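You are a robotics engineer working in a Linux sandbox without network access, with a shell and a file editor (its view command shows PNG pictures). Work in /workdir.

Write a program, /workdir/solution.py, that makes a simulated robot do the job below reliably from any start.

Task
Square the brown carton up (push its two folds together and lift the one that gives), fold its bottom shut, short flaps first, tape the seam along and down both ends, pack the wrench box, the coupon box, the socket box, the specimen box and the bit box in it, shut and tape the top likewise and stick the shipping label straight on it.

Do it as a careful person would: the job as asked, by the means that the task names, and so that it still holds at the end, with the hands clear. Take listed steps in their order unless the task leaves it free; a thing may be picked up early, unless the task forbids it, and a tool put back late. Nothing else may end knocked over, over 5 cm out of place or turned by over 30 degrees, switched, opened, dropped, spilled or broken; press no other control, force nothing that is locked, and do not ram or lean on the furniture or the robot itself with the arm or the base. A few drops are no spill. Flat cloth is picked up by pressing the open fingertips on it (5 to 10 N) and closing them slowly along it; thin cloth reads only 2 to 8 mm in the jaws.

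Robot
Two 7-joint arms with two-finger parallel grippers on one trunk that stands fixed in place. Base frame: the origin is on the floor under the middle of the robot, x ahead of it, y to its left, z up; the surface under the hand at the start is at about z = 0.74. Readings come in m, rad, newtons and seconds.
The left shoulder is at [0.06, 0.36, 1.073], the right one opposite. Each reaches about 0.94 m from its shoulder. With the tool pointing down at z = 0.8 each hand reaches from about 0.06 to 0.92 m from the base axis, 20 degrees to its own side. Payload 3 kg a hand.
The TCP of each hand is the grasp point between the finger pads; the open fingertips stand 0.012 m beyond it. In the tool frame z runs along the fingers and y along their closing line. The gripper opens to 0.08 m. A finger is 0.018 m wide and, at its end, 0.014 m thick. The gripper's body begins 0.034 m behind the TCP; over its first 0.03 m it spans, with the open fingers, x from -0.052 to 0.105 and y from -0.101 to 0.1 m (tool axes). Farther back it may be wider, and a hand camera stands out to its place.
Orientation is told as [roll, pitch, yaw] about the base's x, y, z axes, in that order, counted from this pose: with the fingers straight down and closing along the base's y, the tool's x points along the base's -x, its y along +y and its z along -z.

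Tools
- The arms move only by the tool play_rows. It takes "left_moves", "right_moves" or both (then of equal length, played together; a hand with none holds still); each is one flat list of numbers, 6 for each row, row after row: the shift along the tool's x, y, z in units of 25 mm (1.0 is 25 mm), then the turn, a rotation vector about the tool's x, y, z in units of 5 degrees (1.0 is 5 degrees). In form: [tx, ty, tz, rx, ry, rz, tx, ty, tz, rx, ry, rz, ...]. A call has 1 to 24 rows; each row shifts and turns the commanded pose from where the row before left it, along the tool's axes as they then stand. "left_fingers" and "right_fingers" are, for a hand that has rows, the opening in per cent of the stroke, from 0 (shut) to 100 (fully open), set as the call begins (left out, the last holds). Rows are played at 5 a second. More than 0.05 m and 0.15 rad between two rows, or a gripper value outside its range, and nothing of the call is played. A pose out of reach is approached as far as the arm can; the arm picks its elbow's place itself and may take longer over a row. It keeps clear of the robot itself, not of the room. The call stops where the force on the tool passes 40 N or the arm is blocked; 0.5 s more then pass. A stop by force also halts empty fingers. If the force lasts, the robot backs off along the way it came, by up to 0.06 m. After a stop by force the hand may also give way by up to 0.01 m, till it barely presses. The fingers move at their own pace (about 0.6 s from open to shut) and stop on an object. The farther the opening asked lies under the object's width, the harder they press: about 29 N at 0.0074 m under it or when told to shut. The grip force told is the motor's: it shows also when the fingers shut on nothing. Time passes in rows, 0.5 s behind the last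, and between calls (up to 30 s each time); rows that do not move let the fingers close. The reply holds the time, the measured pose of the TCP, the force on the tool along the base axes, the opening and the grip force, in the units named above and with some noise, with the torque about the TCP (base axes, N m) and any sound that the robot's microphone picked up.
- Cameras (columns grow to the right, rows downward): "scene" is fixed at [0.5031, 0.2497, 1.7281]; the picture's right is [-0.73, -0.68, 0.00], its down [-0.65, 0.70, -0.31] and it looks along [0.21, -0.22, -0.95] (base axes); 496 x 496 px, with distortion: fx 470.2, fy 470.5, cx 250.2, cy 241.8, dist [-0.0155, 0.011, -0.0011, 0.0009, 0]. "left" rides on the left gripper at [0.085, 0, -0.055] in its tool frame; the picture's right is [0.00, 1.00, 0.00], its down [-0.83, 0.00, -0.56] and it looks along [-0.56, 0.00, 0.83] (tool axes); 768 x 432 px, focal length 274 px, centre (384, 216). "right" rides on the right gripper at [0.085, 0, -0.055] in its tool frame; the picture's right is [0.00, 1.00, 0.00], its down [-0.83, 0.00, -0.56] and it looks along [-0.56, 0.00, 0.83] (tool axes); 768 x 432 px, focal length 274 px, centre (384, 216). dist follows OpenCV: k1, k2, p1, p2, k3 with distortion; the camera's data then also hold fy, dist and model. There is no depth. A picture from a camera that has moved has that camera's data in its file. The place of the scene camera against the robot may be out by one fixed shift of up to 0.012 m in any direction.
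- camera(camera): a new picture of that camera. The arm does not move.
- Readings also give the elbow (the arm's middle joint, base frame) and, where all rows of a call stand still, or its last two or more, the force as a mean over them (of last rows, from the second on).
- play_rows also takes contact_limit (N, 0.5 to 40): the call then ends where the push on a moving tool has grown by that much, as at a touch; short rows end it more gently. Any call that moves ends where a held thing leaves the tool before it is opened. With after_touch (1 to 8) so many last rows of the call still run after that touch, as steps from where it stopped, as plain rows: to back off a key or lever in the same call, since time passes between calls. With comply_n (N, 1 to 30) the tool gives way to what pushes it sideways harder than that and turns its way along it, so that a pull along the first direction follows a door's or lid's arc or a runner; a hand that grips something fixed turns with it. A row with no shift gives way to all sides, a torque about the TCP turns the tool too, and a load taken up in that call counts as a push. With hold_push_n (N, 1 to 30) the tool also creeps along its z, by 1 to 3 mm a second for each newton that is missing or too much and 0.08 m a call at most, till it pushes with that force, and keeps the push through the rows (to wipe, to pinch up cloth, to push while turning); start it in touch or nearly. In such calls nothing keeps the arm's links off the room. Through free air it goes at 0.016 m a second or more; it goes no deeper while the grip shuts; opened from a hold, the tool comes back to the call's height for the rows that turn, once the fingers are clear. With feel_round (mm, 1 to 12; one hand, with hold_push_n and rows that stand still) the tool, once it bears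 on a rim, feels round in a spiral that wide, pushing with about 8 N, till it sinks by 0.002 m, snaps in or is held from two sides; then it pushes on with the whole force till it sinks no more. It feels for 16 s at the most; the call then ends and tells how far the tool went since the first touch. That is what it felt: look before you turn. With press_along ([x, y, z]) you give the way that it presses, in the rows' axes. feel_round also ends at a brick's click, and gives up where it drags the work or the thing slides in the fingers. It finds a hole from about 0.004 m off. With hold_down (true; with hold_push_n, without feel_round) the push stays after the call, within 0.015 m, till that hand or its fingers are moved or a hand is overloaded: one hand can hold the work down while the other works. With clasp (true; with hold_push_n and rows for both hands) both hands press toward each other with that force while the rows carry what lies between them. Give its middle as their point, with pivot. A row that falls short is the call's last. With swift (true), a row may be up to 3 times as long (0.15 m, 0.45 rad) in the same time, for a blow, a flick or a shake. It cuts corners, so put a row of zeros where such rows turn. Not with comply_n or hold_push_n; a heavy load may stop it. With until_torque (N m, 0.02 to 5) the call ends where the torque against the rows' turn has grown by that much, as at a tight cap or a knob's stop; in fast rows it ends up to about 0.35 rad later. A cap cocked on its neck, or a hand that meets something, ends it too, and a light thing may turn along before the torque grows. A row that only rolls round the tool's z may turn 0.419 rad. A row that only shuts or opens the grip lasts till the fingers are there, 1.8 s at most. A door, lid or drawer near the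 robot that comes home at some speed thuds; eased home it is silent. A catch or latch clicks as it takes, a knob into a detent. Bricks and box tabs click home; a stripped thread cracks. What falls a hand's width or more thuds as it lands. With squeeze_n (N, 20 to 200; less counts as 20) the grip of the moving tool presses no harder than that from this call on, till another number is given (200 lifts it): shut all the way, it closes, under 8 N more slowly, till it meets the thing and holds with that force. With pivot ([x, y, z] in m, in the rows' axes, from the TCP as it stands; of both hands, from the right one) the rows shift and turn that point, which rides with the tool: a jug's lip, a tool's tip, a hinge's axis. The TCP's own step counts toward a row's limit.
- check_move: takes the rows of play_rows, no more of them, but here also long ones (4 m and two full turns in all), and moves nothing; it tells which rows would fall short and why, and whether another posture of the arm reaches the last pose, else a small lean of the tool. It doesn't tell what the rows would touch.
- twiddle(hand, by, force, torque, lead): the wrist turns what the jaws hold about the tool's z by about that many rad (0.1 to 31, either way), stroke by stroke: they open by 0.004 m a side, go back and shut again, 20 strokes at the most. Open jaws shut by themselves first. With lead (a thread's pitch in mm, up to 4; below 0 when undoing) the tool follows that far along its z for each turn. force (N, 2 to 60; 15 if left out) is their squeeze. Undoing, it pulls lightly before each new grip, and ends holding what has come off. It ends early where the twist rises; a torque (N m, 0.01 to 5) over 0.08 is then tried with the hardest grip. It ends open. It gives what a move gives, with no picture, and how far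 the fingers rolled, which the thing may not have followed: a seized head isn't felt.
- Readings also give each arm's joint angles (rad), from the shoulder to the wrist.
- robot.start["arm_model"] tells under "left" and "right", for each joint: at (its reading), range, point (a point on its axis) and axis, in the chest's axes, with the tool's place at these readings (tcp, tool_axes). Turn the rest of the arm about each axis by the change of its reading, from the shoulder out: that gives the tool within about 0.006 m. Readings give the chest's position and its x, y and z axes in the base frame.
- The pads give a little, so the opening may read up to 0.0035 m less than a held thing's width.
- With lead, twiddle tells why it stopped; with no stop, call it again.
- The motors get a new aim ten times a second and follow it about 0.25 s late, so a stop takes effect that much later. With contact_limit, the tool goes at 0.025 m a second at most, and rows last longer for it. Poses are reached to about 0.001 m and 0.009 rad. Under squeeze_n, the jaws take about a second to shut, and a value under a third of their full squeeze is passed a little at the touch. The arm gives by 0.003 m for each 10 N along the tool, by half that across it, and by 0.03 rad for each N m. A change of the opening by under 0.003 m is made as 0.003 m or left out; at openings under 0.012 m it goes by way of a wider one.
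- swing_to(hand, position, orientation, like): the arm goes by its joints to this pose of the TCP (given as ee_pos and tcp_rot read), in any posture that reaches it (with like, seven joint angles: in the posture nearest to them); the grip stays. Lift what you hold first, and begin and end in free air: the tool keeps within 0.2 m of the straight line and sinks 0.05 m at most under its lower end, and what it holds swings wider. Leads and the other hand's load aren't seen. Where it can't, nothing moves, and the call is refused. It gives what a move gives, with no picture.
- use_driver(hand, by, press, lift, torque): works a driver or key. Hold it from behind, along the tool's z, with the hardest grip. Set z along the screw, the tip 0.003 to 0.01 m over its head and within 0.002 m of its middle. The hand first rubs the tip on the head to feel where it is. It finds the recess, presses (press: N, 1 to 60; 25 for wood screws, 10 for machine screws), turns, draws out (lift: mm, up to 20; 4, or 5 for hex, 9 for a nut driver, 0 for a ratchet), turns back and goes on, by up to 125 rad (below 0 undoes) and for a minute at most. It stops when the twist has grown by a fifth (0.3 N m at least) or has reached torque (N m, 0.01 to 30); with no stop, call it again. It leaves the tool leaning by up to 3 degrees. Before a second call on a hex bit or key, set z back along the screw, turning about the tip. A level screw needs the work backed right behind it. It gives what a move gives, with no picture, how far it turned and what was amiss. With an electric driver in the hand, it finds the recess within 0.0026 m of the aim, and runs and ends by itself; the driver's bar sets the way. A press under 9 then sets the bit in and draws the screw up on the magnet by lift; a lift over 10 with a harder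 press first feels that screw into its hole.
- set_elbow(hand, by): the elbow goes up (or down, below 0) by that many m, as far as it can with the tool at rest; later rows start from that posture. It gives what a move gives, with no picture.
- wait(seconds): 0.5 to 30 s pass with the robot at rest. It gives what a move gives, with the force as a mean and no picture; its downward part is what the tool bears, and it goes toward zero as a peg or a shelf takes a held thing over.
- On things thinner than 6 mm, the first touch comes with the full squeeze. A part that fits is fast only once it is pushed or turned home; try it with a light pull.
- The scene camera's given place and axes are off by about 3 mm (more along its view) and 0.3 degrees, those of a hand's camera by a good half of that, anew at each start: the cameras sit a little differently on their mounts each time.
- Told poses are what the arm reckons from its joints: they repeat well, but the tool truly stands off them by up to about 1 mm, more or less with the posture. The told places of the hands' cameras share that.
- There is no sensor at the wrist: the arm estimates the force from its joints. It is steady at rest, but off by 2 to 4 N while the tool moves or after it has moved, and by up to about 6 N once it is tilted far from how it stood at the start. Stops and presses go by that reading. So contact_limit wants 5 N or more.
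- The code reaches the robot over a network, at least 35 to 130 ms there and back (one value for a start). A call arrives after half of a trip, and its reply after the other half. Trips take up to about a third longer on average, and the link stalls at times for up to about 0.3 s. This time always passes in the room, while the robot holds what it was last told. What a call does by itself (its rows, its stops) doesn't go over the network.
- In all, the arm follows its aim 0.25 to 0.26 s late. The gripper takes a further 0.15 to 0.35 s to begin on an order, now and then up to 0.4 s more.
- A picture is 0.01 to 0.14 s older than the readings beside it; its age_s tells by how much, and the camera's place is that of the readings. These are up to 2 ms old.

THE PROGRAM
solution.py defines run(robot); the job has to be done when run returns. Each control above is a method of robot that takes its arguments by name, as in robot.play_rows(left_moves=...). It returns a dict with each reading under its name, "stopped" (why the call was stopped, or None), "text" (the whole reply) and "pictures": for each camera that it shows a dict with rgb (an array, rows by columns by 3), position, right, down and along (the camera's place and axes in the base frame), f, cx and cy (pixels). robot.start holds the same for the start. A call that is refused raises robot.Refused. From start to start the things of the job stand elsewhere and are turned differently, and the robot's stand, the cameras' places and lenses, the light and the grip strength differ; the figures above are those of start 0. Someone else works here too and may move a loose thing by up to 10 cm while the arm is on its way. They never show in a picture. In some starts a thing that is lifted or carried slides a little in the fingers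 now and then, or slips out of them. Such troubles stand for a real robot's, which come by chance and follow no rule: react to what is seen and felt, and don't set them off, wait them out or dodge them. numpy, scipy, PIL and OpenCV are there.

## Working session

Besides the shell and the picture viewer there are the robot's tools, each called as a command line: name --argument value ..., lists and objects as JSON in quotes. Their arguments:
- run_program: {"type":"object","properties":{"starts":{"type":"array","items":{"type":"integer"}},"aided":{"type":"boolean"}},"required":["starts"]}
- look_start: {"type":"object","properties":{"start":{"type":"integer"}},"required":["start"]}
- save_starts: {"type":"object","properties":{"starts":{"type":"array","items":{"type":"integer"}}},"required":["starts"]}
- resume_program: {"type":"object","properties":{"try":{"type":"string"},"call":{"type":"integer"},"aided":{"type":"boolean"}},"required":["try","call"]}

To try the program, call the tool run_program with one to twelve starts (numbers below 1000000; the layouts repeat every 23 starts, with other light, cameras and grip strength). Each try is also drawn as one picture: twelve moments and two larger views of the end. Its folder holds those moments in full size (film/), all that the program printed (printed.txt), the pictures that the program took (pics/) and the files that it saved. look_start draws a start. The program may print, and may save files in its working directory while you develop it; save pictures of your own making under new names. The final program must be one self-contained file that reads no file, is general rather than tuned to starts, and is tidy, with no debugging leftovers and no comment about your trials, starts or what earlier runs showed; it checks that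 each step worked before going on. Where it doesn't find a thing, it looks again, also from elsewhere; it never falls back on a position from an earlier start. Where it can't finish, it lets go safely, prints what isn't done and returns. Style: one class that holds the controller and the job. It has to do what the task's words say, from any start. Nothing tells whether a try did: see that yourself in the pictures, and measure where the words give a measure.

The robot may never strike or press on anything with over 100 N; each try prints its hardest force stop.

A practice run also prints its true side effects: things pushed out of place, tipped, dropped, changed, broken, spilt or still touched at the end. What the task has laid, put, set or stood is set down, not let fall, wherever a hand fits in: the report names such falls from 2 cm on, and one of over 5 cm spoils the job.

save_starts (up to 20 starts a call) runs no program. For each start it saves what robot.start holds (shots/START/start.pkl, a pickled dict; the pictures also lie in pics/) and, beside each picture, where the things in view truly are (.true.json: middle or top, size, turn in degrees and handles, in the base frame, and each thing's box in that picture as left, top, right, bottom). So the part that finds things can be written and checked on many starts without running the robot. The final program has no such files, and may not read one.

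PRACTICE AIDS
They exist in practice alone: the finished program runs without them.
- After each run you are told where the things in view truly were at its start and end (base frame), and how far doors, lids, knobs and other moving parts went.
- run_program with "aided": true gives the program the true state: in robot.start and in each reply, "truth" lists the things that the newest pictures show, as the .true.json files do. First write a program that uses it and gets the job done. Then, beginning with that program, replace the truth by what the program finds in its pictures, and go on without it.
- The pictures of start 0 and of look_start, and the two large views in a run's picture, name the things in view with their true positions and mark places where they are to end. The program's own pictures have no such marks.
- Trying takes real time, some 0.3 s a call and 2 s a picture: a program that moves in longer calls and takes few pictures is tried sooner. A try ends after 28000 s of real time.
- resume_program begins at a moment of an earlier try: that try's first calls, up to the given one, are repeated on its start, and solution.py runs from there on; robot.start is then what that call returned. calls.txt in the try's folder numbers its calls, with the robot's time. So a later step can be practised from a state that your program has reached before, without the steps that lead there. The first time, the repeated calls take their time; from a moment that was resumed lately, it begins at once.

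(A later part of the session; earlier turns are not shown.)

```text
m [38 164] m [38 166] feel 2/1.7 feel 5/2.2 G31; wre f35 dip0 o0 y29; cou f14 dip0 o0 y81; soc f32 dip0 o0 y88; spe f8 dip0 o-15 y83; bit f24 dip10 o0 y126; m [37 162] m [35 164] feel 5/3.8 feel 5/2.1 G31; 294 take_label:1260 stopped in row 1 (right hand): the force on the tool passed its limit at 40 N (the reading
@ 294 ['take_label:1260', 'set_fingers:472', 'go_by:461'] Trouble in take_label: the move was stopped: stopped in row 1 (right hand): the force on the tool passed its limit at 40 N (the readings are from after the stop); the commanded pose is now the measured one
305 take_label:1263 label NOT FOUND [18 59 5]
label [35 73] [13 37] -0.7; label [35 73] [10 38] -0.4; The carton is packed, taped and labelled.

start 46: the program ran to its end; ended at 683 s after 306 calls; force stops 1, the hardest at 46 N; side effects: none; picture: runs/056_start46/film.png
truly, at the start (base frame, m): brown carton middle [0.681, -0.005, 0.742], turned -91.0 degrees; wrench box middle [0.759, 0.342, 0.751], turned -6.0 degrees; brown carton inside top [0.639, -0.004, 0.818], turned -91.0 degrees; coupon box middle [0.698, 0.168, 0.752], turned -103.0 degrees; socket box middle [0.621, 0.214, 0.756], turned -81.0 degrees; specimen box middle [0.769, 0.22, 0.755], turned -82.0 degrees; bit box middle [0.856, 0.149, 0.754], turned -96.0 degrees; shipping label middle [0.939, -0.351, 0.815], turned -96.0 degrees; brown carton back bottom flap middle [0.593, -0.154, 0.751], turned to 0.0 degrees (shut 90.0, open 0.0); brown carton back wall middle [0.679, -0.155, 0.751], turned to 178.0 degrees (shut 90.0, open 0.0); brown carton back top flap middle [0.766, -0.156, 0.751], turned to 0.0 degrees (shut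 90.0, open 0.0); brown carton left bottom flap middle [0.599, 0.026, 0.748], turned to 0.0 degrees (shut 90.0, open 0.0); red tape gun middle [0.739, -0.422, 0.769], turned 26.0 degrees; brown carton front bottom flap middle [0.595, -0.004, 0.742], turned to 0.0 degrees (shut 90.0, open 0.0); brown carton left wall middle [0.682, 0.025, 0.748], turned to 2.0 degrees (shut 90.0, open 0.0); brown carton front top flap middle [0.768, -0.006, 0.742], turned to 0.0 degrees (shut 90.0, open 0.0)
truly, at the end (base frame, m): brown carton middle [0.667, 0.013, 0.79], turned 0.0 degrees; wrench box middle [0.686, -0.092, 0.758], turned 1.0 degrees; socket box middle [0.719, -0.044, 0.763], turned 1.0 degrees; specimen box middle [0.653, -0.092, 0.784], turned -179.0 degrees; bit box middle [0.712, -0.048, 0.802], turned -90.0 degrees; shipping label middle [0.94, -0.352, 0.815], turned -95.0 degrees; brown carton front top flap middle [0.667, -0.007, 0.871], turned to 31.4 degrees (shut 90.0, open 0.0); brown carton back top flap middle [0.671, -0.122, 0.871], turned to 30.3 degrees (shut 90.0, open 0.0); brown carton left top flap middle [0.601, -0.063, 0.836], turned to 87.4 degrees (shut 90.0, open 0.0); red tape gun middle [0.749, -0.386, 0.786], turned 33.0 degrees; brown carton left wall middle [0.562, -0.064, 0.79], turned to 88.2 degrees (shut 90.0, open 0.0); brown carton right top flap middle [0.738, -0.065, 0.836], turned to 87.3 degrees (shut 90.0, open 0.0); brown carton back wall middle [0.671, -0.141, 0.79], turned to 91.8 degrees (shut 90.0, open 0.0); brown carton back bottom flap middle [0.671, -0.103, 0.742], turned to 90.0 degrees (shut 90.0, open 0.0); brown carton right wall middle [0.776, -0.064, 0.79], turned to 88.2 degrees (shut 90.0, open 0.0); brown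 carton right bottom flap middle [0.738, -0.065, 0.745], turned to 89.7 degrees (shut 90.0, open 0.0)
truly, parts that move: brown carton back bottom flap turns from 90 (shut) to 0 (open) degrees: 0 at the start, -2.2 to 90.4 on the way, 90 at the end; brown carton back wall turns from 90 (shut) to 0 (open) degrees: 178 at the start, 45 to 178 on the way, 91.8 at the end; brown carton back top flap turns from 90 (shut) to 0 (open) degrees: 0 at the start, -143.5 to 90 on the way, 30.3 at the end; brown carton left bottom flap turns from 90 (shut) to 0 (open) degrees: 0 at the start, 0 to 151.2 on the way, 89.7 at the end; brown carton front bottom flap turns from 90 (shut) to 0 (open) degrees: 0 at the start, 0 to 90.4 on the way, 90 at the end; brown carton left wall turns from 90 (shut) to 0 (open) degrees: 2 at the start, 2 to 95.3 on the way, 88.2 at the end; brown carton front top flap turns from 90 (shut) to 0 (open) degrees: 0 at the start, -141.7 to 89.9 on the way, 31.4 at the end; brown carton left top flap turns from 90 (shut) to 0 (open) degrees: 0 at the start, 0 to 105.3 on the way, 87.4 at the end
m [40 165] m [40 167] feel 2/2.1 feel 5/2.2 G24; wre f26 dip0 o0 y174; 151 grip_box:1100 stopped in row 4 (left hand): the force on the tool changed by as much as was asked; the c
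@ 151 ['pack_box:1160', 'grip_box:1437', 'grip_box:1100'] Trouble in pack_box: the move was stopped: stopped in row 4 (left hand): the force on the tool changed by as much as was asked; the commanded pose now lies on the row's line, as far along as the tool got
wre f26 dip0 o0 y174; soc f17 dip0 o0 y100; cou f17 dip0 o0 y77; soc f105 dip0 o0 y100; spe f40 dip0 o0 y97; bit f20 dip6 o0 y174; m [38 162] m [66 260] @ 277 ['start_strip:988', 'fetch_gun:914'] Trouble in start_strip: the gun has slid in the fingers
G24; m [36 162] m [36 189] @ 296 ['start_strip:988', 'fetch_gun:914'] Trouble in start_strip: the gun has slid in the fingers
G24; 300 put_gun_back:931 stopped in row 5 (right hand): the force on the tool passed its limit at 46 N (the reading
@ 300 ['tape_seam:1021', 'put_gun_back:1435', 'put_gun_back:931'] Trouble in tape_seam: the move was stopped: stopped in row 5 (right hand): the force on the tool passed its limit at 46 N (the readings are from after the stop); the commanded pose is now the measured one
G24; Not done: tape the top, stick the label on

start 47: the program ran to its end; ended at 696 s after 317 calls; force stops 1, the hardest at 40 N; side effects: none; picture: runs/056_start47/film.png
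truly, at the start (base frame, m): brown carton middle [0.737, -0.024, 0.742], turned -96.0 degrees; wrench box middle [0.685, 0.309, 0.751], turned -6.0 degrees; brown carton inside top [0.695, -0.02, 0.818], turned -96.0 degrees; coupon box middle [0.706, 0.167, 0.752], turned -84.0 degrees; socket box middle [0.604, 0.187, 0.756], turned -60.0 degrees; specimen box middle [0.796, 0.221, 0.755], turned -93.0 degrees; bit box middle [0.884, 0.154, 0.754], turned -110.0 degrees; shipping label middle [0.898, -0.281, 0.815], turned -98.0 degrees; brown carton back bottom flap middle [0.636, -0.164, 0.751], turned to 0.0 degrees (shut 90.0, open 0.0); brown carton right bottom flap middle [0.637, -0.195, 0.744], turned to -0.0 degrees (shut 90.0, open 0.0); brown carton front bottom flap middle [0.651, -0.015, 0.742], turned to 0.0 degrees (shut 90.0, open 0.0); brown carton back wall middle [0.722, -0.173, 0.751], turned to 178.0 degrees (shut 90.0, open 0.0); brown carton left bottom flap middle [0.658, 0.014, 0.748], turned to 0.0 degrees (shut 90.0, open 0.0); brown carton left wall middle [0.74, 0.006, 0.748], turned to 2.0 degrees (shut 90.0, open 0.0); brown carton back top flap middle [0.808, -0.182, 0.751], turned to 0.0 degrees (shut 90.0, open 0.0)
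truly, at the end (base frame, m): brown carton middle [0.671, 0.011, 0.79], turned 2.0 degrees; shipping label middle [0.952, -0.288, 0.815], turned -98.0 degrees; label feeder middle [0.952, -0.288, 0.777], turned -98.0 degrees; brown carton back top flap middle [0.679, -0.105, 0.838], turned to 90.0 degrees (shut 90.0, open 0.0); brown carton right top flap middle [0.744, -0.065, 0.834], turned to 89.7 degrees (shut 90.0, open 0.0); brown carton back wall middle [0.68, -0.143, 0.79], turned to 91.9 degrees (shut 90.0, open 0.0); brown carton front top flap middle [0.672, -0.028, 0.838], turned to 90.0 degrees (shut 90.0, open 0.0); brown carton right wall middle [0.783, -0.063, 0.79], turned to 88.1 degrees (shut 90.0, open 0.0); red tape gun middle [0.782, -0.493, 0.769], turned 2.0 degrees; brown carton left top flap middle [0.607, -0.067, 0.834], turned to 89.7 degrees (shut 90.0, open 0.0); brown carton left wall middle [0.569, -0.07, 0.79], turned to 88.1 degrees (shut 90.0, open 0.0)
truly, parts that move: brown carton back bottom flap turns from 90 (shut) to 0 (open) degrees: 0 at the start, -2.2 to 90.4 on the way, 90 at the end; brown carton right bottom flap turns from 90 (shut) to 0 (open) degrees: -0 at the start, -0 to 151.7 on the way, 89.7 at the end; brown carton front bottom flap turns from 90 (shut) to 0 (open) degrees: 0 at the start, 0 to 90.4 on the way, 90 at the end; brown carton back wall turns from 90 (shut) to 0 (open) degrees: 178 at the start, 45 to 178 on the way, 91.9 at the end; brown carton left bottom flap turns from 90 (shut) to 0 (open) degrees: 0 at the start, 0 to 154.4 on the way, 89.7 at the end; brown carton left wall turns from 90 (shut) to 0 (open) degrees: 2 at the start, 2 to 93.5 on the way, 88.1 at the end; brown carton back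 top flap turns from 90 (shut) to 0 (open) degrees: 0 at the start, -141.2 to 90.1 on the way, 90 at the end; brown carton front top flap turns from 90 (shut) to 0 (open) degrees: 0 at the start, -144.4 to 90.1 on the way, 90 at the end
m [70 154] m [69 154] feel 2/4.9 feel 5/2.4 G31; wre f32 dip0 o0 y174; cou f10 dip0 o0 y96; soc f44 dip0 o0 y120; spe f34 dip0 o0 y87; bit f8 dip10 o0 y161; m [70 154] m [69 155] feel 2/4.3 feel 5/2.1 G31; @ 296 ['take_label:1264'] Trouble in take_label: the label is still on the feeder
303 take_label:1259 stopped in row 5 (right hand): the force on the tool passed its limit at 40 N (the reading
@ 303 ['take_label:1259', 'go:458', 'move:421'] Trouble in take_label: the move was stopped: stopped in row 5 (right hand): the force on the tool passed its limit at 40 N (the readings are from after the stop); the commanded pose is now the measured one
@ 314 ['take_label:1264'] Trouble in take_label: the label is still on the feeder
@ 317 ['stick_label:1296'] Trouble in stick_label: could not take the label
G0; Not done: stick the label on

start 48: the program ran to its end; ended at 764 s after 340 calls; force stops 0; side effects: none; picture: runs/056_start48/film.png
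truly, at the start (base frame, m): brown carton middle [0.676, -0.018, 0.742], turned -89.0 degrees; wrench box middle [0.793, 0.32, 0.751], turned -2.0 degrees; brown carton inside top [0.634, -0.019, 0.818], turned -89.0 degrees; coupon box middle [0.707, 0.199, 0.752], turned -85.0 degrees; socket box middle [0.605, 0.168, 0.756], turned -106.0 degrees; specimen box middle [0.782, 0.198, 0.755], turned -104.0 degrees; bit box middle [0.899, 0.223, 0.754], turned -78.0 degrees; shipping label middle [0.863, -0.309, 0.815], turned -90.0 degrees; brown carton back bottom flap middle [0.594, -0.17, 0.751], turned to 0.0 degrees (shut 90.0, open 0.0); brown carton back wall middle [0.68, -0.168, 0.751], turned to 178.0 degrees (shut 90.0, open 0.0); brown carton front bottom flap middle [0.59, -0.02, 0.742], turned to 0.0 degrees (shut 90.0, open 0.0); brown carton back top flap middle [0.766, -0.166, 0.751], turned to 0.0 degrees (shut 90.0, open 0.0); brown carton left bottom flap middle [0.593, 0.01, 0.748], turned to 0.0 degrees (shut 90.0, open 0.0); brown carton left wall middle [0.676, 0.012, 0.748], turned to 2.0 degrees (shut 90.0, open 0.0); brown carton front top flap middle [0.763, -0.016, 0.742], turned to 0.0 degrees (shut 90.0, open 0.0); brown carton left top flap middle [0.758, 0.014, 0.748], turned to 0.0 degrees (shut 90.0, open 0.0)
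truly, at the end (base frame, m): brown carton middle [0.67, 0.014, 0.79], turned 0.0 degrees; shipping label middle [0.678, -0.024, 0.84], turned -90.0 degrees; brown carton back top flap middle [0.675, -0.101, 0.838], turned to 89.8 degrees (shut 90.0, open 0.0); brown carton front top flap middle [0.67, -0.024, 0.838], turned to 90.0 degrees (shut 90.0, open 0.0); brown carton back wall middle [0.675, -0.139, 0.79], turned to 92.0 degrees (shut 90.0, open 0.0); brown carton right top flap middle [0.741, -0.064, 0.834], turned to 89.7 degrees (shut 90.0, open 0.0); brown carton left top flap middle [0.604, -0.061, 0.834], turned to 89.7 degrees (shut 90.0, open 0.0); brown carton left wall middle [0.566, -0.062, 0.79], turned to 88.0 degrees (shut 90.0, open 0.0); brown carton right wall middle [0.779, -0.063, 0.79], turned to 88.0 degrees (shut 90.0, open 0.0); brown carton front bottom flap middle [0.67, -0.024, 0.742], turned to 90.0 degrees (shut 90.0, open 0.0); label feeder middle [0.896, -0.308, 0.777], turned -89.0 degrees; red tape gun middle [0.773, -0.503, 0.769], turned 4.0 degrees; leaflet middle [1.078, 0.019, 0.873], turned -83.0 degrees
truly, parts that move: brown carton back bottom flap turns from 90 (shut) to 0 (open) degrees: 0 at the start, -2.1 to 90.4 on the way, 90 at the end; brown carton back wall turns from 90 (shut) to 0 (open) degrees: 178 at the start, 45 to 178 on the way, 92 at the end; brown carton front bottom flap turns from 90 (shut) to 0 (open) degrees: 0 at the start, 0 to 90.4 on the way, 90 at the end; brown carton back top flap turns from 90 (shut) to 0 (open) degrees: 0 at the start, -142.9 to 90 on the way, 89.8 at the end; brown carton left bottom flap turns from 90 (shut) to 0 (open) degrees: 0 at the start, 0 to 152.7 on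 the way, 89.7 at the end; brown carton left wall turns from 90 (shut) to 0 (open) degrees: 2 at the start, 2 to 96.1 on the way, 88 at the end; brown carton front top flap turns from 90 (shut) to 0 (open) degrees: 0 at the start, -142.5 to 90.1 on the way, 90 at the end; brown carton left top flap turns from 90 (shut) to 0 (open) degrees: 0 at the start, 0 to 114.3 on the way, 89.7 at the end
31 work_carton:669 carton NOT FOUND [10] [12]
m [71 154] m [71 156] feel 2/2.7 feel 8/1.9 G24; wre f26 dip0 o0 y178; cou f8 dip0 o15 y95; soc f24 dip0 o0 y74; spe f36 dip0 o0 y77; bit f77 dip10 o0 y12; m [71 154] m [71 158] feel 2/2.7 feel 8/1.8 G23; 318 take_label:1263 label NOT FOUND [15 75 1]
label [37 64] [8 38] -0.0; label [34 67] [5 39] -0.4; The carton is packed, taped and labelled.

start 49: the program ran to its end; ended at 774 s after 337 calls; force stops 0; side effects: none; picture: runs/056_start49/film.png
truly, at the start (base frame, m): brown carton middle [0.662, 0.001, 0.742], turned -89.0 degrees; wrench box middle [0.759, 0.273, 0.751], turned 1.0 degrees; brown carton inside top [0.62, 0.0, 0.818], turned -89.0 degrees; coupon box middle [0.714, 0.175, 0.752], turned -77.0 degrees; socket box middle [0.638, 0.181, 0.756], turned -87.0 degrees; specimen box middle [0.794, 0.185, 0.755], turned -90.0 degrees; bit box middle [0.89, 0.154, 0.754], turned -86.0 degrees; shipping label middle [0.882, -0.305, 0.815], turned -117.0 degrees; brown carton back bottom flap middle [0.579, -0.151, 0.751], turned to 0.0 degrees (shut 90.0, open 0.0); brown carton back wall middle [0.665, -0.149, 0.751], turned to 178.0 degrees (shut 90.0, open 0.0); brown carton back top flap middle [0.752, -0.147, 0.751], turned to 0.0 degrees (shut 90.0, open 0.0); brown carton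 front bottom flap middle [0.575, -0.001, 0.742], turned to 0.0 degrees (shut 90.0, open 0.0); brown carton left bottom flap middle [0.578, 0.029, 0.748], turned to 0.0 degrees (shut 90.0, open 0.0); brown carton left wall middle [0.661, 0.031, 0.748], turned to 2.0 degrees (shut 90.0, open 0.0); brown carton front top flap middle [0.748, 0.003, 0.742], turned to 0.0 degrees (shut 90.0, open 0.0); brown carton left top flap middle [0.743, 0.033, 0.748], turned to 0.0 degrees (shut 90.0, open 0.0)
truly, at the end (base frame, m): brown carton middle [0.681, 0.014, 0.864], turned -180.0 degrees; wrench box middle [0.759, 0.273, 0.751], turned 1.0 degrees; brown carton inside top [0.682, -0.063, 0.906], turned -180.0 degrees; coupon box middle [0.714, 0.175, 0.752], turned -77.0 degrees; socket box middle [0.638, 0.181, 0.756], turned -87.0 degrees; specimen box middle [0.794, 0.185, 0.755], turned -90.0 degrees; bit box middle [0.89, 0.154, 0.754], turned -86.0 degrees; shipping label middle [0.882, -0.305, 0.815], turned -117.0 degrees; brown carton right bottom flap middle [0.611, -0.065, 0.907], turned to 92.2 degrees (shut 90.0, open 0.0); brown carton back bottom flap middle [0.677, -0.102, 0.912], turned to 90.2 degrees (shut 90.0, open 0.0); brown carton front bottom flap middle [0.682, -0.024, 0.912], turned to 90.3 degrees (shut 90.0, open 0.0); brown carton right wall middle [0.572, -0.064, 0.864], turned to 87.9 degrees (shut 90.0, open 0.0); brown carton left bottom flap middle [0.748, -0.061, 0.907], turned to 91.8 degrees (shut 90.0, open 0.0); brown carton back wall middle [0.677, -0.14, 0.864], turned to 92.1 degrees (shut 90.0, open 0.0); brown carton right top flap middle [0.572, -0.064, 0.782], turned to 0.0 degrees (shut 90.0, open 0.0); brown carton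 left wall middle [0.786, -0.062, 0.864], turned to 87.9 degrees (shut 90.0, open 0.0)
truly, parts that move: brown carton back bottom flap turns from 90 (shut) to 0 (open) degrees: 0 at the start, -2.3 to 90.4 on the way, 90.2 at the end; brown carton back wall turns from 90 (shut) to 0 (open) degrees: 178 at the start, 45 to 178 on the way, 92.1 at the end; brown carton back top flap turns from 90 (shut) to 0 (open) degrees: 0 at the start, 0 to 3.6 on the way, 0.9 at the end; brown carton front bottom flap turns from 90 (shut) to 0 (open) degrees: 0 at the start, 0 to 90.4 on the way, 90.3 at the end; brown carton left bottom flap turns from 90 (shut) to 0 (open) degrees: 0 at the start, 0 to 152.7 on the way, 91.8 at the end; brown carton left wall turns from 90 (shut) to 0 (open) degrees: 2 at the start, 2 to 94.6 on the way, 87.9 at the end; brown carton front top flap turns from 90 (shut) to 0 (open) degrees: 0 at the start, 0 to 1.2 on the way, 0.5 at the end; brown carton left top flap turns from 90 (shut) to 0 (open) degrees: 0 at the start, 0 to 0 on the way, -0 at the end
m [40 164] m [40 166] feel 2/3.0 feel 11/1.0 G23; m [39 162] m [37 165] feel 2/4.2 feel 11/0.6 G23; m [40 163] m [38 166] feel 2/4.5 feel 11/1.4 G23; m [37 161] m [35 165] feel 2/4.1 feel 11/0.6 G23; m [37 162] m [35 166] feel 2/4.9 feel 5/2.0 G23; @ 334 ['tape_seam:1030'] Trouble in tape_seam: the tape does not cover the seam and both ends
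G0; Not done: tape the bottom, turn the carton upright, pack the boxes, shut the top, tape the top, stick the label on

start 51: the program ran to its end; ended at 723 s after 330 calls; force stops 0; side effects: none; picture: runs/056_start51/film.png
truly, at the start (base frame, m): brown carton middle [0.705, -0.013, 0.742], turned -102.0 degrees; wrench box middle [0.825, 0.312, 0.751], turned -19.0 degrees; brown carton inside top [0.664, -0.004, 0.818], turned -102.0 degrees; coupon box middle [0.706, 0.184, 0.752], turned -81.0 degrees; socket box middle [0.621, 0.253, 0.756], turned -85.0 degrees; specimen box middle [0.772, 0.208, 0.755], turned -93.0 degrees; bit box middle [0.861, 0.204, 0.754], turned -105.0 degrees; shipping label middle [0.908, -0.29, 0.815], turned -90.0 degrees; brown carton back bottom flap middle [0.59, -0.142, 0.751], turned to 0.0 degrees (shut 90.0, open 0.0); brown carton back wall middle [0.675, -0.16, 0.751], turned to 178.0 degrees (shut 90.0, open 0.0); magnifying glass middle [0.27, 0.87, 0.809], turned 95.0 degrees; brown carton back top flap middle [0.76, -0.177, 0.751], turned to 0.0 degrees (shut 90.0, open 0.0); brown carton front bottom flap middle [0.621, 0.005, 0.742], turned to 0.0 degrees (shut 90.0, open 0.0); brown carton left bottom flap middle [0.63, 0.033, 0.748], turned to 0.0 degrees (shut 90.0, open 0.0); brown carton left wall middle [0.711, 0.017, 0.748], turned to 2.0 degrees (shut 90.0, open 0.0); brown carton front top flap middle [0.79, -0.03, 0.742], turned to 0.0 degrees (shut 90.0, open 0.0)
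truly, at the end (base frame, m): brown carton middle [0.662, 0.014, 0.79], turned 0.0 degrees; shipping label middle [0.66, -0.024, 0.84], turned -90.0 degrees; brown carton back top flap middle [0.666, -0.102, 0.838], turned to 89.9 degrees (shut 90.0, open 0.0); brown carton front top flap middle [0.662, -0.024, 0.838], turned to 90.0 degrees (shut 90.0, open 0.0); brown carton back wall middle [0.666, -0.14, 0.79], turned to 91.2 degrees (shut 90.0, open 0.0); brown carton left top flap middle [0.595, -0.063, 0.834], turned to 89.7 degrees (shut 90.0, open 0.0); brown carton right top flap middle [0.732, -0.063, 0.834], turned to 89.7 degrees (shut 90.0, open 0.0); brown carton left wall middle [0.557, -0.064, 0.79], turned to 88.8 degrees (shut 90.0, open 0.0); brown carton right wall middle [0.771, -0.062, 0.79], turned to 88.8 degrees (shut 90.0, open 0.0); brown carton front bottom flap middle [0.662, -0.024, 0.742], turned to 90.0 degrees (shut 90.0, open 0.0); label feeder middle [0.94, -0.29, 0.777], turned -90.0 degrees; red tape gun middle [0.761, -0.512, 0.769], turned 17.0 degrees; leaflet middle [1.023, 0.064, 0.873], turned -89.0 degrees
truly, parts that move: brown carton back bottom flap turns from 90 (shut) to 0 (open) degrees: 0 at the start, -2.2 to 90.4 on the way, 90 at the end; brown carton back wall turns from 90 (shut) to 0 (open) degrees: 178 at the start, 45 to 178 on the way, 91.2 at the end; brown carton back top flap turns from 90 (shut) to 0 (open) degrees: 0 at the start, -140.3 to 90.1 on the way, 89.9 at the end; brown carton front bottom flap turns from 90 (shut) to 0 (open) degrees: 0 at the start, 0 to 90.4 on the way, 90 at the end; brown carton left bottom flap turns from 90 (shut) to 0 (open) degrees: 0 at the start, 0 to 151.8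 on the way, 89.7 at the end; brown carton left wall turns from 90 (shut) to 0 (open) degrees: 2 at the start, 2 to 95.4 on the way, 88.8 at the end; brown carton front top flap turns from 90 (shut) to 0 (open) degrees: 0 at the start, -144.6 to 90.1 on the way, 90 at the end; brown carton left top flap turns from 90 (shut) to 0 (open) degrees: 0 at the start, 0 to 114 on the way, 89.7 at the end
m [41 167] m [41 170] feel 2/1.7 feel 5/2.2 G26; wre f24 dip0 o0 y161; spe f6 dip0 o0 y87; cou f30 dip0 o0 y99; soc f86 dip0 o0 y95; spe f82 dip0 o0 y87; bit f37 dip4 o0 y164; m [43 168] m [43 172] feel 2/2.8 feel 5/1.9 G26; 308 take_label:1263 label NOT FOUND [26 48 2]
label [38 81] [-3 38] 0.0; label [35 62] [-4 41] -1.1; The carton is packed, taped and labelled.

start 52: the program ran to its end; ended at 781 s after 353 calls; force stops 0; side effects: sp label is still touched; picture: runs/056_start52/film.png
truly, at the start (base frame, m): brown carton middle [0.72, -0.015, 0.742], turned -112.0 degrees; wrench box middle [0.793, 0.303, 0.751], turned 28.0 degrees; brown carton inside top [0.681, 0.001, 0.818], turned -112.0 degrees; coupon box middle [0.709, 0.163, 0.752], turned -81.0 degrees; socket box middle [0.633, 0.235, 0.756], turned -97.0 degrees; specimen box middle [0.781, 0.18, 0.755], turned -72.0 degrees; bit box middle [0.885, 0.118, 0.754], turned -72.0 degrees; shipping label middle [0.939, -0.333, 0.815], turned -94.0 degrees; brown carton right bottom flap middle [0.575, -0.151, 0.744], turned to -0.0 degrees (shut 90.0, open 0.0); brown carton back bottom flap middle [0.583, -0.122, 0.751], turned to 0.0 degrees (shut 90.0, open 0.0); brown carton back wall middle [0.663, -0.154, 0.751], turned to 178.0 degrees (shut 90.0, open 0.0); brown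 carton left bottom flap middle [0.654, 0.044, 0.748], turned to 0.0 degrees (shut 90.0, open 0.0); brown carton front bottom flap middle [0.64, 0.017, 0.742], turned to 0.0 degrees (shut 90.0, open 0.0); brown carton back top flap middle [0.743, -0.186, 0.751], turned to 0.0 degrees (shut 90.0, open 0.0); brown carton left wall middle [0.731, 0.013, 0.748], turned to 2.0 degrees (shut 90.0, open 0.0); brown carton left top flap middle [0.807, -0.018, 0.748], turned to 0.0 degrees (shut 90.0, open 0.0)
truly, at the end (base frame, m): brown carton middle [0.666, 0.001, 0.79], turned 0.0 degrees; shipping label middle [0.645, -0.04, 0.957], turned -92.0 degrees; brown carton front top flap middle [0.667, -0.037, 0.838], turned to 90.0 degrees (shut 90.0, open 0.0); brown carton left top flap middle [0.6, -0.076, 0.834], turned to 89.7 degrees (shut 90.0, open 0.0); brown carton back top flap middle [0.671, -0.115, 0.838], turned to 89.9 degrees (shut 90.0, open 0.0); brown carton right top flap middle [0.737, -0.076, 0.834], turned to 89.7 degrees (shut 90.0, open 0.0); brown carton left wall middle [0.562, -0.077, 0.79], turned to 88.5 degrees (shut 90.0, open 0.0); brown carton back wall middle [0.671, -0.153, 0.79], turned to 91.5 degrees (shut 90.0, open 0.0); brown carton right wall middle [0.775, -0.075, 0.79], turned to 88.5 degrees (shut 90.0, open 0.0); leaflet middle [1.051, 0.007, 0.873], turned -87.0 degrees
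truly, parts that move: brown carton right bottom flap turns from 90 (shut) to 0 (open) degrees: -0 at the start, -0 to 153.1 on the way, 89.7 at the end; brown carton back bottom flap turns from 90 (shut) to 0 (open) degrees: 0 at the start, -2.2 to 90.4 on the way, 90 at the end; brown carton back wall turns from 90 (shut) to 0 (open) degrees: 178 at the start, 45 to 178 on the way, 91.5 at the end; brown carton left bottom flap turns from 90 (shut) to 0 (open) degrees: 0 at the start, 0 to 150 on the way, 89.7 at the end; brown carton front bottom flap turns from 90 (shut) to 0 (open) degrees: 0 at the start, 0 to 90.3 on the way, 90 at the end; brown carton back top flap turns from 90 (shut) to 0 (open) degrees: 0 at the start, -140.5 to 90.1 on the way, 89.9 at the end; brown carton left wall turns from 90 (shut) to 0 (open) degrees: 2 at the start, 2 to 91.2 on the way, 88.5 at the end; brown carton left top flap turns from 90 (shut) to 0 (open) degrees: 0 at the start, 0 to 114.2 on the way, 89.7 at the end
m [68 156] m [68 180] @ 89 ['start_strip:988', 'fetch_gun:914'] Trouble in start_strip: the gun has slid in the fingers
G34; m [68 155] m [68 156] feel 2/4.9 feel 5/2.5 G34; wre f30 dip0 o0 y27; spe f9 dip0 o0 y108; cou f20 dip0 o0 y99; 207 hover:1095 bit ok [28 45] [28 45] [0.876 0.119] 108.5 moved [-2 2] err [-8.5 1.0] 0.5d
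soc f92 dip0 o0 y82; @ 210 ['pack_box:1160', 'grip_box:1437', 'grip_box:1103'] Trouble in pack_box: the fingers missed the socket box
220 hover:1095 bit ok [28 46] [28 45] [0.878 0.119] 106.2 moved [-4 2] err [-7.0 1.0] -1.8d
soc f52 dip0 o0 y79; 233 hover:1095 bit ok [30 46] [30 46] [0.880 0.123] 107.0 moved [2 5] err [-4.5 5.5] -1.0d
spe finf dip0 o0 y108; bit f12 dip16 o15 y-163; m [68 154] m [68 156] feel 2/4.5 feel 2/2.5 G34; 340 take_label:1263 label NOT FOUND [10 18 56]
label [28 0] [273 -255] -3.9; label [28 0] [273 -255] -3.9; label [27 0] [273 -255] -3.9; label [28 0] [273 -255] -3.9; @ 353 ['stick_label:1298', 'search:557'] Trouble in stick_label: the label on the carton is not to be seen
G0; Not done: stick the label on

start 32: the program ran to its end; ended at 670 s after 296 calls; force stops 1, the hardest at 41 N; side effects: none; picture: runs/056_start32/film.png
truly, at the start (base frame, m): brown carton middle [0.72, -0.01, 0.742], turned -90.0 degrees; wrench box middle [0.755, 0.295, 0.751], turned 1.0 degrees; brown carton inside top [0.678, -0.01, 0.818], turned -90.0 degrees; coupon box middle [0.71, 0.195, 0.752], turned -92.0 degrees; socket box middle [0.625, 0.195, 0.756], turned -87.0 degrees; specimen box middle [0.79, 0.195, 0.755], turned -86.0 degrees; bit box middle [0.87, 0.195, 0.754], turned -93.0 degrees; shipping label middle [0.893, -0.345, 0.815], turned -90.0 degrees; brown carton back bottom flap middle [0.634, -0.16, 0.751], turned to 0.0 degrees (shut 90.0, open 0.0); brown carton back wall middle [0.72, -0.16, 0.751], turned to 178.0 degrees (shut 90.0, open 0.0); brown carton front bottom flap middle [0.634, -0.01, 0.742], turned to 0.0 degrees (shut 90.0, open 0.0); brown carton back top flap middle [0.806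, -0.16, 0.751], turned to 0.0 degrees (shut 90.0, open 0.0); brown carton left bottom flap middle [0.638, 0.02, 0.748], turned to 0.0 degrees (shut 90.0, open 0.0); brown carton left wall middle [0.72, 0.02, 0.748], turned to 2.0 degrees (shut 90.0, open 0.0); brown carton front top flap middle [0.806, -0.01, 0.742], turned to 0.0 degrees (shut 90.0, open 0.0); brown carton left top flap middle [0.802, 0.02, 0.748], turned to 0.0 degrees (shut 90.0, open 0.0)
truly, at the end (base frame, m): brown carton middle [0.675, 0.015, 0.79], turned -17.0 degrees; wrench box middle [0.661, -0.091, 0.758], turned 164.0 degrees; brown carton inside top [0.653, -0.059, 0.748], turned -17.0 degrees; socket box middle [0.704, -0.051, 0.763], turned -18.0 degrees; specimen box middle [0.628, -0.083, 0.784], turned 165.0 degrees; bit box middle [0.696, -0.055, 0.793], turned -102.0 degrees; shipping label middle [0.893, -0.345, 0.815], turned -90.0 degrees; brown carton front top flap middle [0.671, 0.002, 0.874], turned to 20.9 degrees (shut 90.0, open 0.0); brown carton back top flap middle [0.634, -0.122, 0.875], turned to 15.8 degrees (shut 90.0, open 0.0); brown carton right top flap middle [0.719, -0.079, 0.839], turned to 82.0 degrees (shut 90.0, open 0.0); brown carton left top flap middle [0.587, -0.039, 0.839], turned to 82.3 degrees (shut 90.0, open 0.0); brown carton back wall middle [0.631, -0.132, 0.79], turned to 90.1 degrees (shut 90.0, open 0.0); brown carton right wall middle [0.755, -0.09, 0.79], turned to 89.9 degrees (shut 90.0, open 0.0); brown carton left wall middle [0.551, -0.028, 0.79], turned to 89.9 degrees (shut 90.0, open 0.0); brown carton front bottom flap middle [0.664, -0.022, 0.742], turned to 90.0 degrees (shut 90.0, open 0.0); brown carton right bottom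 flap middle [0.719, -0.079, 0.745], turned to 89.7 degrees (shut 90.0, open 0.0)
truly, parts that move: brown carton back bottom flap turns from 90 (shut) to 0 (open) degrees: 0 at the start, -2.2 to 90.4 on the way, 90 at the end; brown carton back wall turns from 90 (shut) to 0 (open) degrees: 178 at the start, 45 to 178 on the way, 90.1 at the end; brown carton front bottom flap turns from 90 (shut) to 0 (open) degrees: 0 at the start, 0 to 90.4 on the way, 90 at the end; brown carton back top flap turns from 90 (shut) to 0 (open) degrees: 0 at the start, -143.9 to 90 on the way, 15.8 at the end; brown carton left bottom flap turns from 90 (shut) to 0 (open) degrees: 0 at the start, 0 to 152.3 on the way, 89.7 at the end; brown carton left wall turns from 90 (shut) to 0 (open) degrees: 2 at the start, 2 to 95.1 on the way, 89.9 at the end; brown carton front top flap turns from 90 (shut) to 0 (open) degrees: 0 at the start, -140.8 to 90 on the way, 20.9 at the end; brown carton left top flap turns from 90 (shut) to 0 (open) degrees: 0 at the start, 0 to 115.5 on the way, 82.3 at the end
3 survey:638 gun ok [31 77] [0.883 -0.497] 10.0 err [-8.4 2.2] -0.0d
3 survey:638 label ok [38 71 42] [0.880 -0.344] 0.0 err [-12.5 1.5] 0.0d
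82 fetch_gun:900 gun ok [31 80] [0.884 -0.502] 9.6 moved [1 -5] err [-7.4 -2.4] -0.4d
m [39 160] m [37 161] feel 2/6.7 feel 11/1.3 G24; wre f14 dip0 o0 y1; cou f9 dip0 o0 y88; soc f56 dip0 o0 y93; spe f10 dip0 o0 y94; bit f48 dip6 o0 y178; 244 tape_seam:1018 carton ok [17] [0.665 -0.083] 3.5 moved [0 -4] err [-1.1 -7.3] 1.1d
m [36 156] 252 fetch_gun:909 stopped in row 5 (right hand): the held thing left the tool; the commanded pose is now the
@ 252 ['start_strip:988', 'fetch_gun:909', 'go:458'] Trouble in start_strip: the move was stopped: stopped in row 5 (right hand): the held thing left the tool; the commanded pose is now the measured one
G20; m [40 161] m [40 164] feel 5/4.0 276 finish_strip:1004 stopped in row 7 (left hand): the force on the tool passed its limit at 41 N (the readings
@ 276 ['finish_strip:1004', 'go:458', 'move:421'] Trouble in finish_strip: the move was stopped: stopped in row 7 (left hand): the force on the tool passed its limit at 41 N (the readings are from after the stop); the commanded pose is now the measured one
G25; 287 is_taped:951 carton NOT FOUND [9] [11]
290 is_taped:951 carton NOT FOUND [11] [13]
293 is_taped:951 carton NOT FOUND [12] [13]
296 is_taped:951 carton NOT FOUND [10] [12]
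@ 296 ['tape_seam:1027', 'is_taped:951', 'find_carton:621'] Trouble in tape_seam: the carton is not to be seen
G0; Not done: tape the top, stick the label on

start 33: the program ran to its end; ended at 171 s after 71 calls; force stops 0; side effects: none; picture: runs/056_start33/film.png
truly, at the start (base frame, m): brown carton middle [0.72, -0.01, 0.742], turned -90.0 degrees; wrench box middle [0.755, 0.295, 0.751], turned 1.0 degrees; brown carton inside top [0.678, -0.01, 0.818], turned -90.0 degrees; coupon box middle [0.71, 0.195, 0.752], turned -92.0 degrees; socket box middle [0.625, 0.195, 0.756], turned -87.0 degrees; specimen box middle [0.79, 0.195, 0.755], turned -86.0 degrees; bit box middle [0.87, 0.195, 0.754], turned -93.0 degrees; shipping label middle [0.893, -0.345, 0.815], turned -90.0 degrees; brown carton back bottom flap middle [0.634, -0.16, 0.751], turned to 0.0 degrees (shut 90.0, open 0.0); brown carton back wall middle [0.72, -0.16, 0.751], turned to 178.0 degrees (shut 90.0, open 0.0); brown carton front bottom flap middle [0.634, -0.01, 0.742], turned to 0.0 degrees (shut 90.0, open 0.0); brown carton left bottom flap middle [0.638, 0.02, 0.748], turned to 0.0 degrees (shut 90.0, open 0.0); brown carton left wall middle [0.72, 0.02, 0.748], turned to 2.0 degrees (shut 90.0, open 0.0); brown carton back top flap middle [0.806, -0.16, 0.751], turned to 0.0 degrees (shut 90.0, open 0.0); brown carton front top flap middle [0.806, -0.01, 0.742], turned to 0.0 degrees (shut 90.0, open 0.0); brown carton left top flap middle [0.802, 0.02, 0.748], turned to 0.0 degrees (shut 90.0, open 0.0)
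truly, at the end (base frame, m): brown carton middle [0.684, -0.033, 0.742], turned -89.0 degrees; wrench box middle [0.755, 0.295, 0.751], turned 1.0 degrees; brown carton inside top [0.642, -0.034, 0.818], turned -89.0 degrees; coupon box middle [0.71, 0.195, 0.752], turned -92.0 degrees; socket box middle [0.625, 0.195, 0.756], turned -87.0 degrees; specimen box middle [0.79, 0.195, 0.755], turned -86.0 degrees; bit box middle [0.87, 0.195, 0.754], turned -93.0 degrees; shipping label middle [0.893, -0.345, 0.815], turned -90.0 degrees; brown carton back wall middle [0.686, -0.183, 0.751], turned to 178.0 degrees (shut 90.0, open 0.0); brown carton back bottom flap middle [0.6, -0.184, 0.751], turned to 0.0 degrees (shut 90.0, open 0.0); brown carton back top flap middle [0.772, -0.181, 0.751], turned to 0.0 degrees (shut 90.0, open 0.0); brown carton left wall middle [0.683, -0.003, 0.748], turned to 2.0 degrees (shut 90.0, open 0.0); brown carton left top flap middle [0.766, -0.001, 0.748], turned to 0.0 degrees (shut 90.0, open 0.0); brown carton left bottom flap middle [0.601, -0.004, 0.748], turned to 0.0 degrees (shut 90.0, open 0.0); brown carton front top flap middle [0.77, -0.031, 0.742], turned to 0.1 degrees (shut 90.0, open 0.0); brown carton front bottom flap middle [0.597, -0.034, 0.742], turned to 0.1 degrees (shut 90.0, open 0.0)
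truly, parts that move: brown carton back bottom flap turns from 90 (shut) to 0 (open) degrees: 0 at the start, 0 to 0 on the way, 0 at the end; brown carton back wall turns from 90 (shut) to 0 (open) degrees: 178 at the start, 178 to 178 on the way, 178 at the end; brown carton front bottom flap turns from 90 (shut) to 0 (open) degrees: 0 at the start, 0 to 0.1 on the way, 0.1 at the end; brown carton left bottom flap turns from 90 (shut) to 0 (open) degrees: 0 at the start, 0 to 0 on the way, 0 at the end; brown carton left wall turns from 90 (shut) to 0 (open) degrees: 2 at the start, 2 to 2 on the way, 2 at the end; brown carton back top flap turns from 90 (shut) to 0 (open) degrees: 0 at the start, 0 to 0 on the way, 0 at the end; brown carton front top flap turns from 90 (shut) to 0 (open) degrees: 0 at the start, 0 to 0.1 on the way, 0.1 at the end; brown carton left top flap turns from 90 (shut) to 0 (open) degrees: 0 at the start, 0 to 0 on the way, 0 at the end
31 work_carton:669 carton NOT FOUND [9] [12]
51 work_carton:669 carton NOT FOUND [9] [10]
71 work_carton:669 carton NOT FOUND [8] [10]
@ 71 ['square_up:766', 'work_carton:671'] Trouble in square_up: open_tube leaves the carton as it was
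G0; Not done: square the carton up, shut the bottom, tape the bottom, turn the carton upright, pack the boxes, shut the top, tape the top, stick the label on

start 34: the program ran to its end; ended at 738 s after 332 calls; force stops 0; side effects: none; picture: runs/056_start34/film.png
truly, at the start (base frame, m): brown carton middle [0.72, -0.01, 0.742], turned -90.0 degrees; wrench box middle [0.755, 0.295, 0.751], turned 1.0 degrees; brown carton inside top [0.678, -0.01, 0.818], turned -90.0 degrees; coupon box middle [0.71, 0.195, 0.752], turned -92.0 degrees; socket box middle [0.625, 0.195, 0.756], turned -87.0 degrees; specimen box middle [0.79, 0.195, 0.755], turned -86.0 degrees; bit box middle [0.87, 0.195, 0.754], turned -93.0 degrees; shipping label middle [0.893, -0.345, 0.815], turned -90.0 degrees; brown carton back bottom flap middle [0.634, -0.16, 0.751], turned to 0.0 degrees (shut 90.0, open 0.0); brown carton back wall middle [0.72, -0.16, 0.751], turned to 178.0 degrees (shut 90.0, open 0.0); brown carton front bottom flap middle [0.634, -0.01, 0.742], turned to 0.0 degrees (shut 90.0, open 0.0); brown carton left bottom flap middle [0.638, 0.02, 0.748], turned to 0.0 degrees (shut 90.0, open 0.0); brown carton back top flap middle [0.806, -0.16, 0.751], turned to 0.0 degrees (shut 90.0, open 0.0); brown carton left wall middle [0.72, 0.02, 0.748], turned to 2.0 degrees (shut 90.0, open 0.0); brown carton front top flap middle [0.806, -0.01, 0.742], turned to 0.0 degrees (shut 90.0, open 0.0); brown carton left top flap middle [0.802, 0.02, 0.748], turned to 0.0 degrees (shut 90.0, open 0.0)
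truly, at the end (base frame, m): brown carton middle [0.671, 0.012, 0.79], turned 0.0 degrees; shipping label middle [0.68, -0.025, 0.84], turned -90.0 degrees; brown carton back top flap middle [0.675, -0.103, 0.838], turned to 89.9 degrees (shut 90.0, open 0.0); brown carton front top flap middle [0.671, -0.026, 0.838], turned to 90.0 degrees (shut 90.0, open 0.0); brown carton back wall middle [0.675, -0.141, 0.79], turned to 91.5 degrees (shut 90.0, open 0.0); brown carton right top flap middle [0.742, -0.065, 0.834], turned to 89.7 degrees (shut 90.0, open 0.0); brown carton left top flap middle [0.604, -0.064, 0.834], turned to 89.7 degrees (shut 90.0, open 0.0); brown carton right wall middle [0.78, -0.064, 0.79], turned to 88.5 degrees (shut 90.0, open 0.0); brown carton left wall middle [0.566, -0.065, 0.79], turned to 88.5 degrees (shut 90.0, open 0.0); red tape gun middle [0.748, -0.479, 0.769], turned 11.0 degrees; label feeder middle [0.927, -0.345, 0.777], turned -90.0 degrees
truly, parts that move: brown carton back bottom flap turns from 90 (shut) to 0 (open) degrees: 0 at the start, -2.2 to 90.4 on the way, 90 at the end; brown carton back wall turns from 90 (shut) to 0 (open) degrees: 178 at the start, 45 to 178 on the way, 91.5 at the end; brown carton front bottom flap turns from 90 (shut) to 0 (open) degrees: 0 at the start, 0 to 90.4 on the way, 90 at the end; brown carton left bottom flap turns from 90 (shut) to 0 (open) degrees: 0 at the start, 0 to 154.8 on the way, 89.7 at the end; brown carton back top flap turns from 90 (shut) to 0 (open) degrees: 0 at the start, -142.9 to 90.1 on the way, 89.9 at the end; brown carton left wall turns from 90 (shut) to 0 (open) degrees: 2 at the start, 2 to 91.2 on the way, 88.5 at the end; brown carton front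 top flap turns from 90 (shut) to 0 (open) degrees: 0 at the start, -144.2 to 90.1 on the way, 90 at the end; brown carton left top flap turns from 90 (shut) to 0 (open) degrees: 0 at the start, 0 to 113.9 on the way, 89.7 at the end
3 survey:638 gun ok [31 76] [0.889 -0.506] 9.4 err [-2.5 -6.9] -0.6d
m [45 174] m [45 176] feel 5/3.6 feel 2/2.2 G25; wre f13 dip0 o0 y1; cou f9 dip0 o0 y88; soc f54 dip0 o0 y93; @ 179 ['pack_box:1160', 'grip_box:1437', 'grip_box:1103'] Trouble in pack_box: the fingers missed the socket box
soc f9 dip7 o0 y104; spe f10 dip0 o0 y94; bit f37 dip6 o0 y178; m [47 175] m [48 178] feel 2/2.2 feel 8/2.2 G24; 310 take_label:1263 label NOT FOUND [12 71 2]
label [30 76] [8 39] -0.0; label [38 69] [8 40] 0.0; The carton is packed, taped and labelled.
```

```bash
cd /workdir; for d in runs/056_*; do echo -n "${d#runs/056_} "; grep -E "raise_walls:7(34) carton" $d/log.txt | sed -E 's/.*err/err/; s/ (back|front|left|right)\..*//' | tr '\n' ' '; echo; grep -E "raise_walls:73[789]" $d/log.txt | sed -E 's/ q\[[^]]*\]//g; s/ g[0-9.\/]+//g; s/^[0-9]+ raise_walls:[0-9]+ [0-9]+s//' | paste - - - ; done; sed -n 734,740p solution.py
```

```text
start27 err [-3.0 1.0] 0.4d 
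 l e[-0.2 -0.6 0.5] F[-1 -1 1] r e[-0.3 -0.9 0.1] F[2 0 1]	 l e[0.3 1.2 -0.0] F[-2 2 1] r e[-0.0 -2.9 0.8] F[0 -5 -2]	 l e[0.8 7.1 -0.0] F[-3 12 3] r e[0.6 -9.0 1.7] F[3 -14 -1]
start30 err [-2.0 1.0] -0.2d err [3.0 1.0] -0.1d 
 l e[0.1 -0.1 -0.1] F[0 -0 0] r e[0.3 0.1 -0.0] F[1 -0 1]	 l e[0.8 2.1 -0.3] F[0 5 2] r e[0.3 -2.3 -0.2] F[0 -5 0]	 l e[0.1 -0.3 -0.2] F[1 1 1] r e[0.1 -0.0 0.3] F[1 -1 -1]
 l e[-0.0 -0.6 0.4] F[0 1 1] r e[0.0 0.2 0.5] F[0 1 1]	 l e[0.4 2.0 -0.0] F[-1 6 0] r e[0.4 -2.1 0.6] F[-0 -6 1]	 l e[1.2 7.7 -0.2] F[-1 17 2] r e[1.6 -9.2 2.2] F[1 -17 1]
start31 err [-2.5 -1.0] 0.2d 
 l e[-0.3 -0.6 -0.4] F[-1 2 -0] r e[-0.2 -0.0 0.5] F[-1 -0 -0]	 l e[0.8 1.4 -0.2] F[-1 7 0] r e[-0.0 -2.7 0.3] F[-3 -7 0]	 l e[1.6 7.9 -0.1] F[1 19 0] r e[0.9 -8.9 1.8] F[-0 -18 2]
start32 err [-2.0 -3.0] -0.9d 
 l e[0.2 0.1 0.1] F[-0 -0 2] r e[-0.1 -0.3 -0.6] F[1 2 1]	 l e[1.1 2.0 0.3] F[-0 4 1] r e[0.1 -2.3 -0.1] F[1 -3 2]	 l e[2.8 8.2 0.3] F[0 16 1] r e[0.3 -8.1 0.8] F[-1 -15 4]
start33 err [2.0 3.0] 0.0d err [-1.0 2.5] 0.4d err [1.5 3.0] 0.7d 
 l e[0.1 0.1 -0.0] F[-0 1 -2] r e[-0.1 -0.5 -0.2] F[2 -3 1]	 l e[0.1 2.2 -0.8] F[-1 2 -1] r e[0.1 -1.8 -0.0] F[3 -5 0]	 l e[-0.4 0.1 -0.4] F[-0 -0 -2] r e[-0.4 -0.4 -0.1] F[2 -2 -0]
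 l e[0.4 0.2 0.3] F[-1 -1 -3] r e[-0.7 -0.4 0.3] F[2 -2 0]	 l e[0.6 1.5 0.5] F[-0 3 0] r e[-0.3 -2.6 -0.1] F[1 -6 1]	 l e[0.5 0.5 0.4] F[0 0 -2] r e[-0.6 -0.0 0.6] F[2 -2 -2]
 l e[-0.0 0.0 0.3] F[-0 -2 -0] r e[-0.4 0.1 0.2] F[1 -1 -0]	 l e[0.1 1.7 0.6] F[-1 2 0] r e[-0.2 -2.2 -0.1] F[2 -8 1]	 l e[0.5 -0.3 0.6] F[0 -1 -2] r e[-0.3 0.4 0.5] F[2 -2 -0]
start34 err [4.0 -0.5] 0.1d 
 l e[0.4 -0.3 -0.1] F[0 -0 3] r e[0.3 -0.1 -0.4] F[0 -1 1]	 l e[0.0 2.3 -0.4] F[0 5 2] r e[0.8 -2.7 -0.3] F[1 -6 -1]	 l e[1.7 8.4 -0.6] F[-1 16 4] r e[1.5 -8.8 1.1] F[0 -20 0]
start46 err [-1.5 0.0] -0.1d 
 l e[0.1 0.2 0.3] F[-2 -0 0] r e[-0.4 -0.8 0.1] F[0 -0 1]	 l e[0.4 1.7 0.3] F[0 3 0] r e[-0.4 -2.5 0.1] F[0 -4 -0]	 l e[1.5 8.7 0.3] F[-0 16 2] r e[0.2 -7.9 1.7] F[0 -16 0]
start47 err [2.5 0.5] -0.2d 
 l e[-0.4 0.4 -0.4] F[1 1 1] r e[0.2 -0.1 0.1] F[2 -1 0]	 l e[-0.5 1.9 -0.3] F[0 5 1] r e[0.1 -2.5 -0.3] F[0 -3 0]	 l e[0.9 8.6 -0.7] F[0 16 3] r e[0.3 -8.3 1.5] F[2 -17 2]
start48 err [-2.0 1.5] 0.3d err [-2.0 1.5] -0.2d 
 l e[-0.3 -0.1 -0.3] F[-0 0 1] r e[0.3 -0.1 -0.3] F[1 -0 -0]	 l e[0.4 1.9 0.1] F[-0 4 1] r e[0.5 -2.3 0.1] F[0 -4 0]	 l e[-0.4 0.0 0.2] F[0 0 -2] r e[0.1 0.2 0.4] F[-0 1 -1]
 l e[0.4 -0.2 0.2] F[-0 -2 -1] r e[-0.6 -0.3 0.2] F[-0 -0 0]	 l e[0.5 1.8 0.7] F[1 3 0] r e[0.0 -2.3 0.8] F[0 -3 -0]	 l e[1.5 8.2 0.7] F[0 15 2] r e[0.4 -8.6 1.7] F[0 -14 1]
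start49 err [3.0 0.5] 0.1d 
 l e[0.0 0.1 -0.1] F[1 -0 1] r e[0.3 -0.2 0.2] F[0 0 2]	 l e[-0.2 1.9 0.6] F[0 3 2] r e[0.2 -2.2 0.2] F[-0 -6 1]	 l e[1.3 7.9 0.5] F[0 14 4] r e[0.0 -8.7 1.1] F[1 -16 1]
start51 err [0.5 1.0] 0.3d 
 l e[-0.7 0.5 -0.3] F[0 -0 -1] r e[-0.3 -0.3 -0.1] F[1 -1 1]	 l e[0.2 2.5 -0.0] F[0 5 -1] r e[0.1 -2.3 0.2] F[1 -6 1]	 l e[1.9 8.8 -0.2] F[2 15 0] r e[0.3 -8.4 0.6] F[0 -17 2]
start52 err [0.0 0.5] 0.0d 
 l e[0.5 0.2 0.3] F[-1 0 0] r e[-0.3 -1.0 -0.0] F[1 0 0]	 l e[0.5 1.5 -0.2] F[0 3 -1] r e[-0.1 -2.5 0.3] F[1 -4 -0]	 l e[1.9 7.4 -0.2] F[0 16 -0] r e[0.5 -8.5 1.6] F[0 -14 -1]
        self.find_carton(flat_shape())
        folds([((left + 0.012, 0.79), (right - 0.014, 0.79))], fingers=0.04)
        folds([((left + 0.012, 0.75), (right - 0.014, 0.754))], step=0.015, settle=1)
        folds([((left + 0.012, 0.7437), (right - 0.014, 0.748))], step=0.002, settle=1)
        folds([((left - 0.002, 0.7437), (right + 0.003, 0.748))], step=0.005, settle=2)
        folds([((left - 0.002, 0.7437), (right + 0.004, 0.758)),
               ((left - 0.007, 0.7437), (right + 0.014, 0.773))], step=0.003, settle=2)
```

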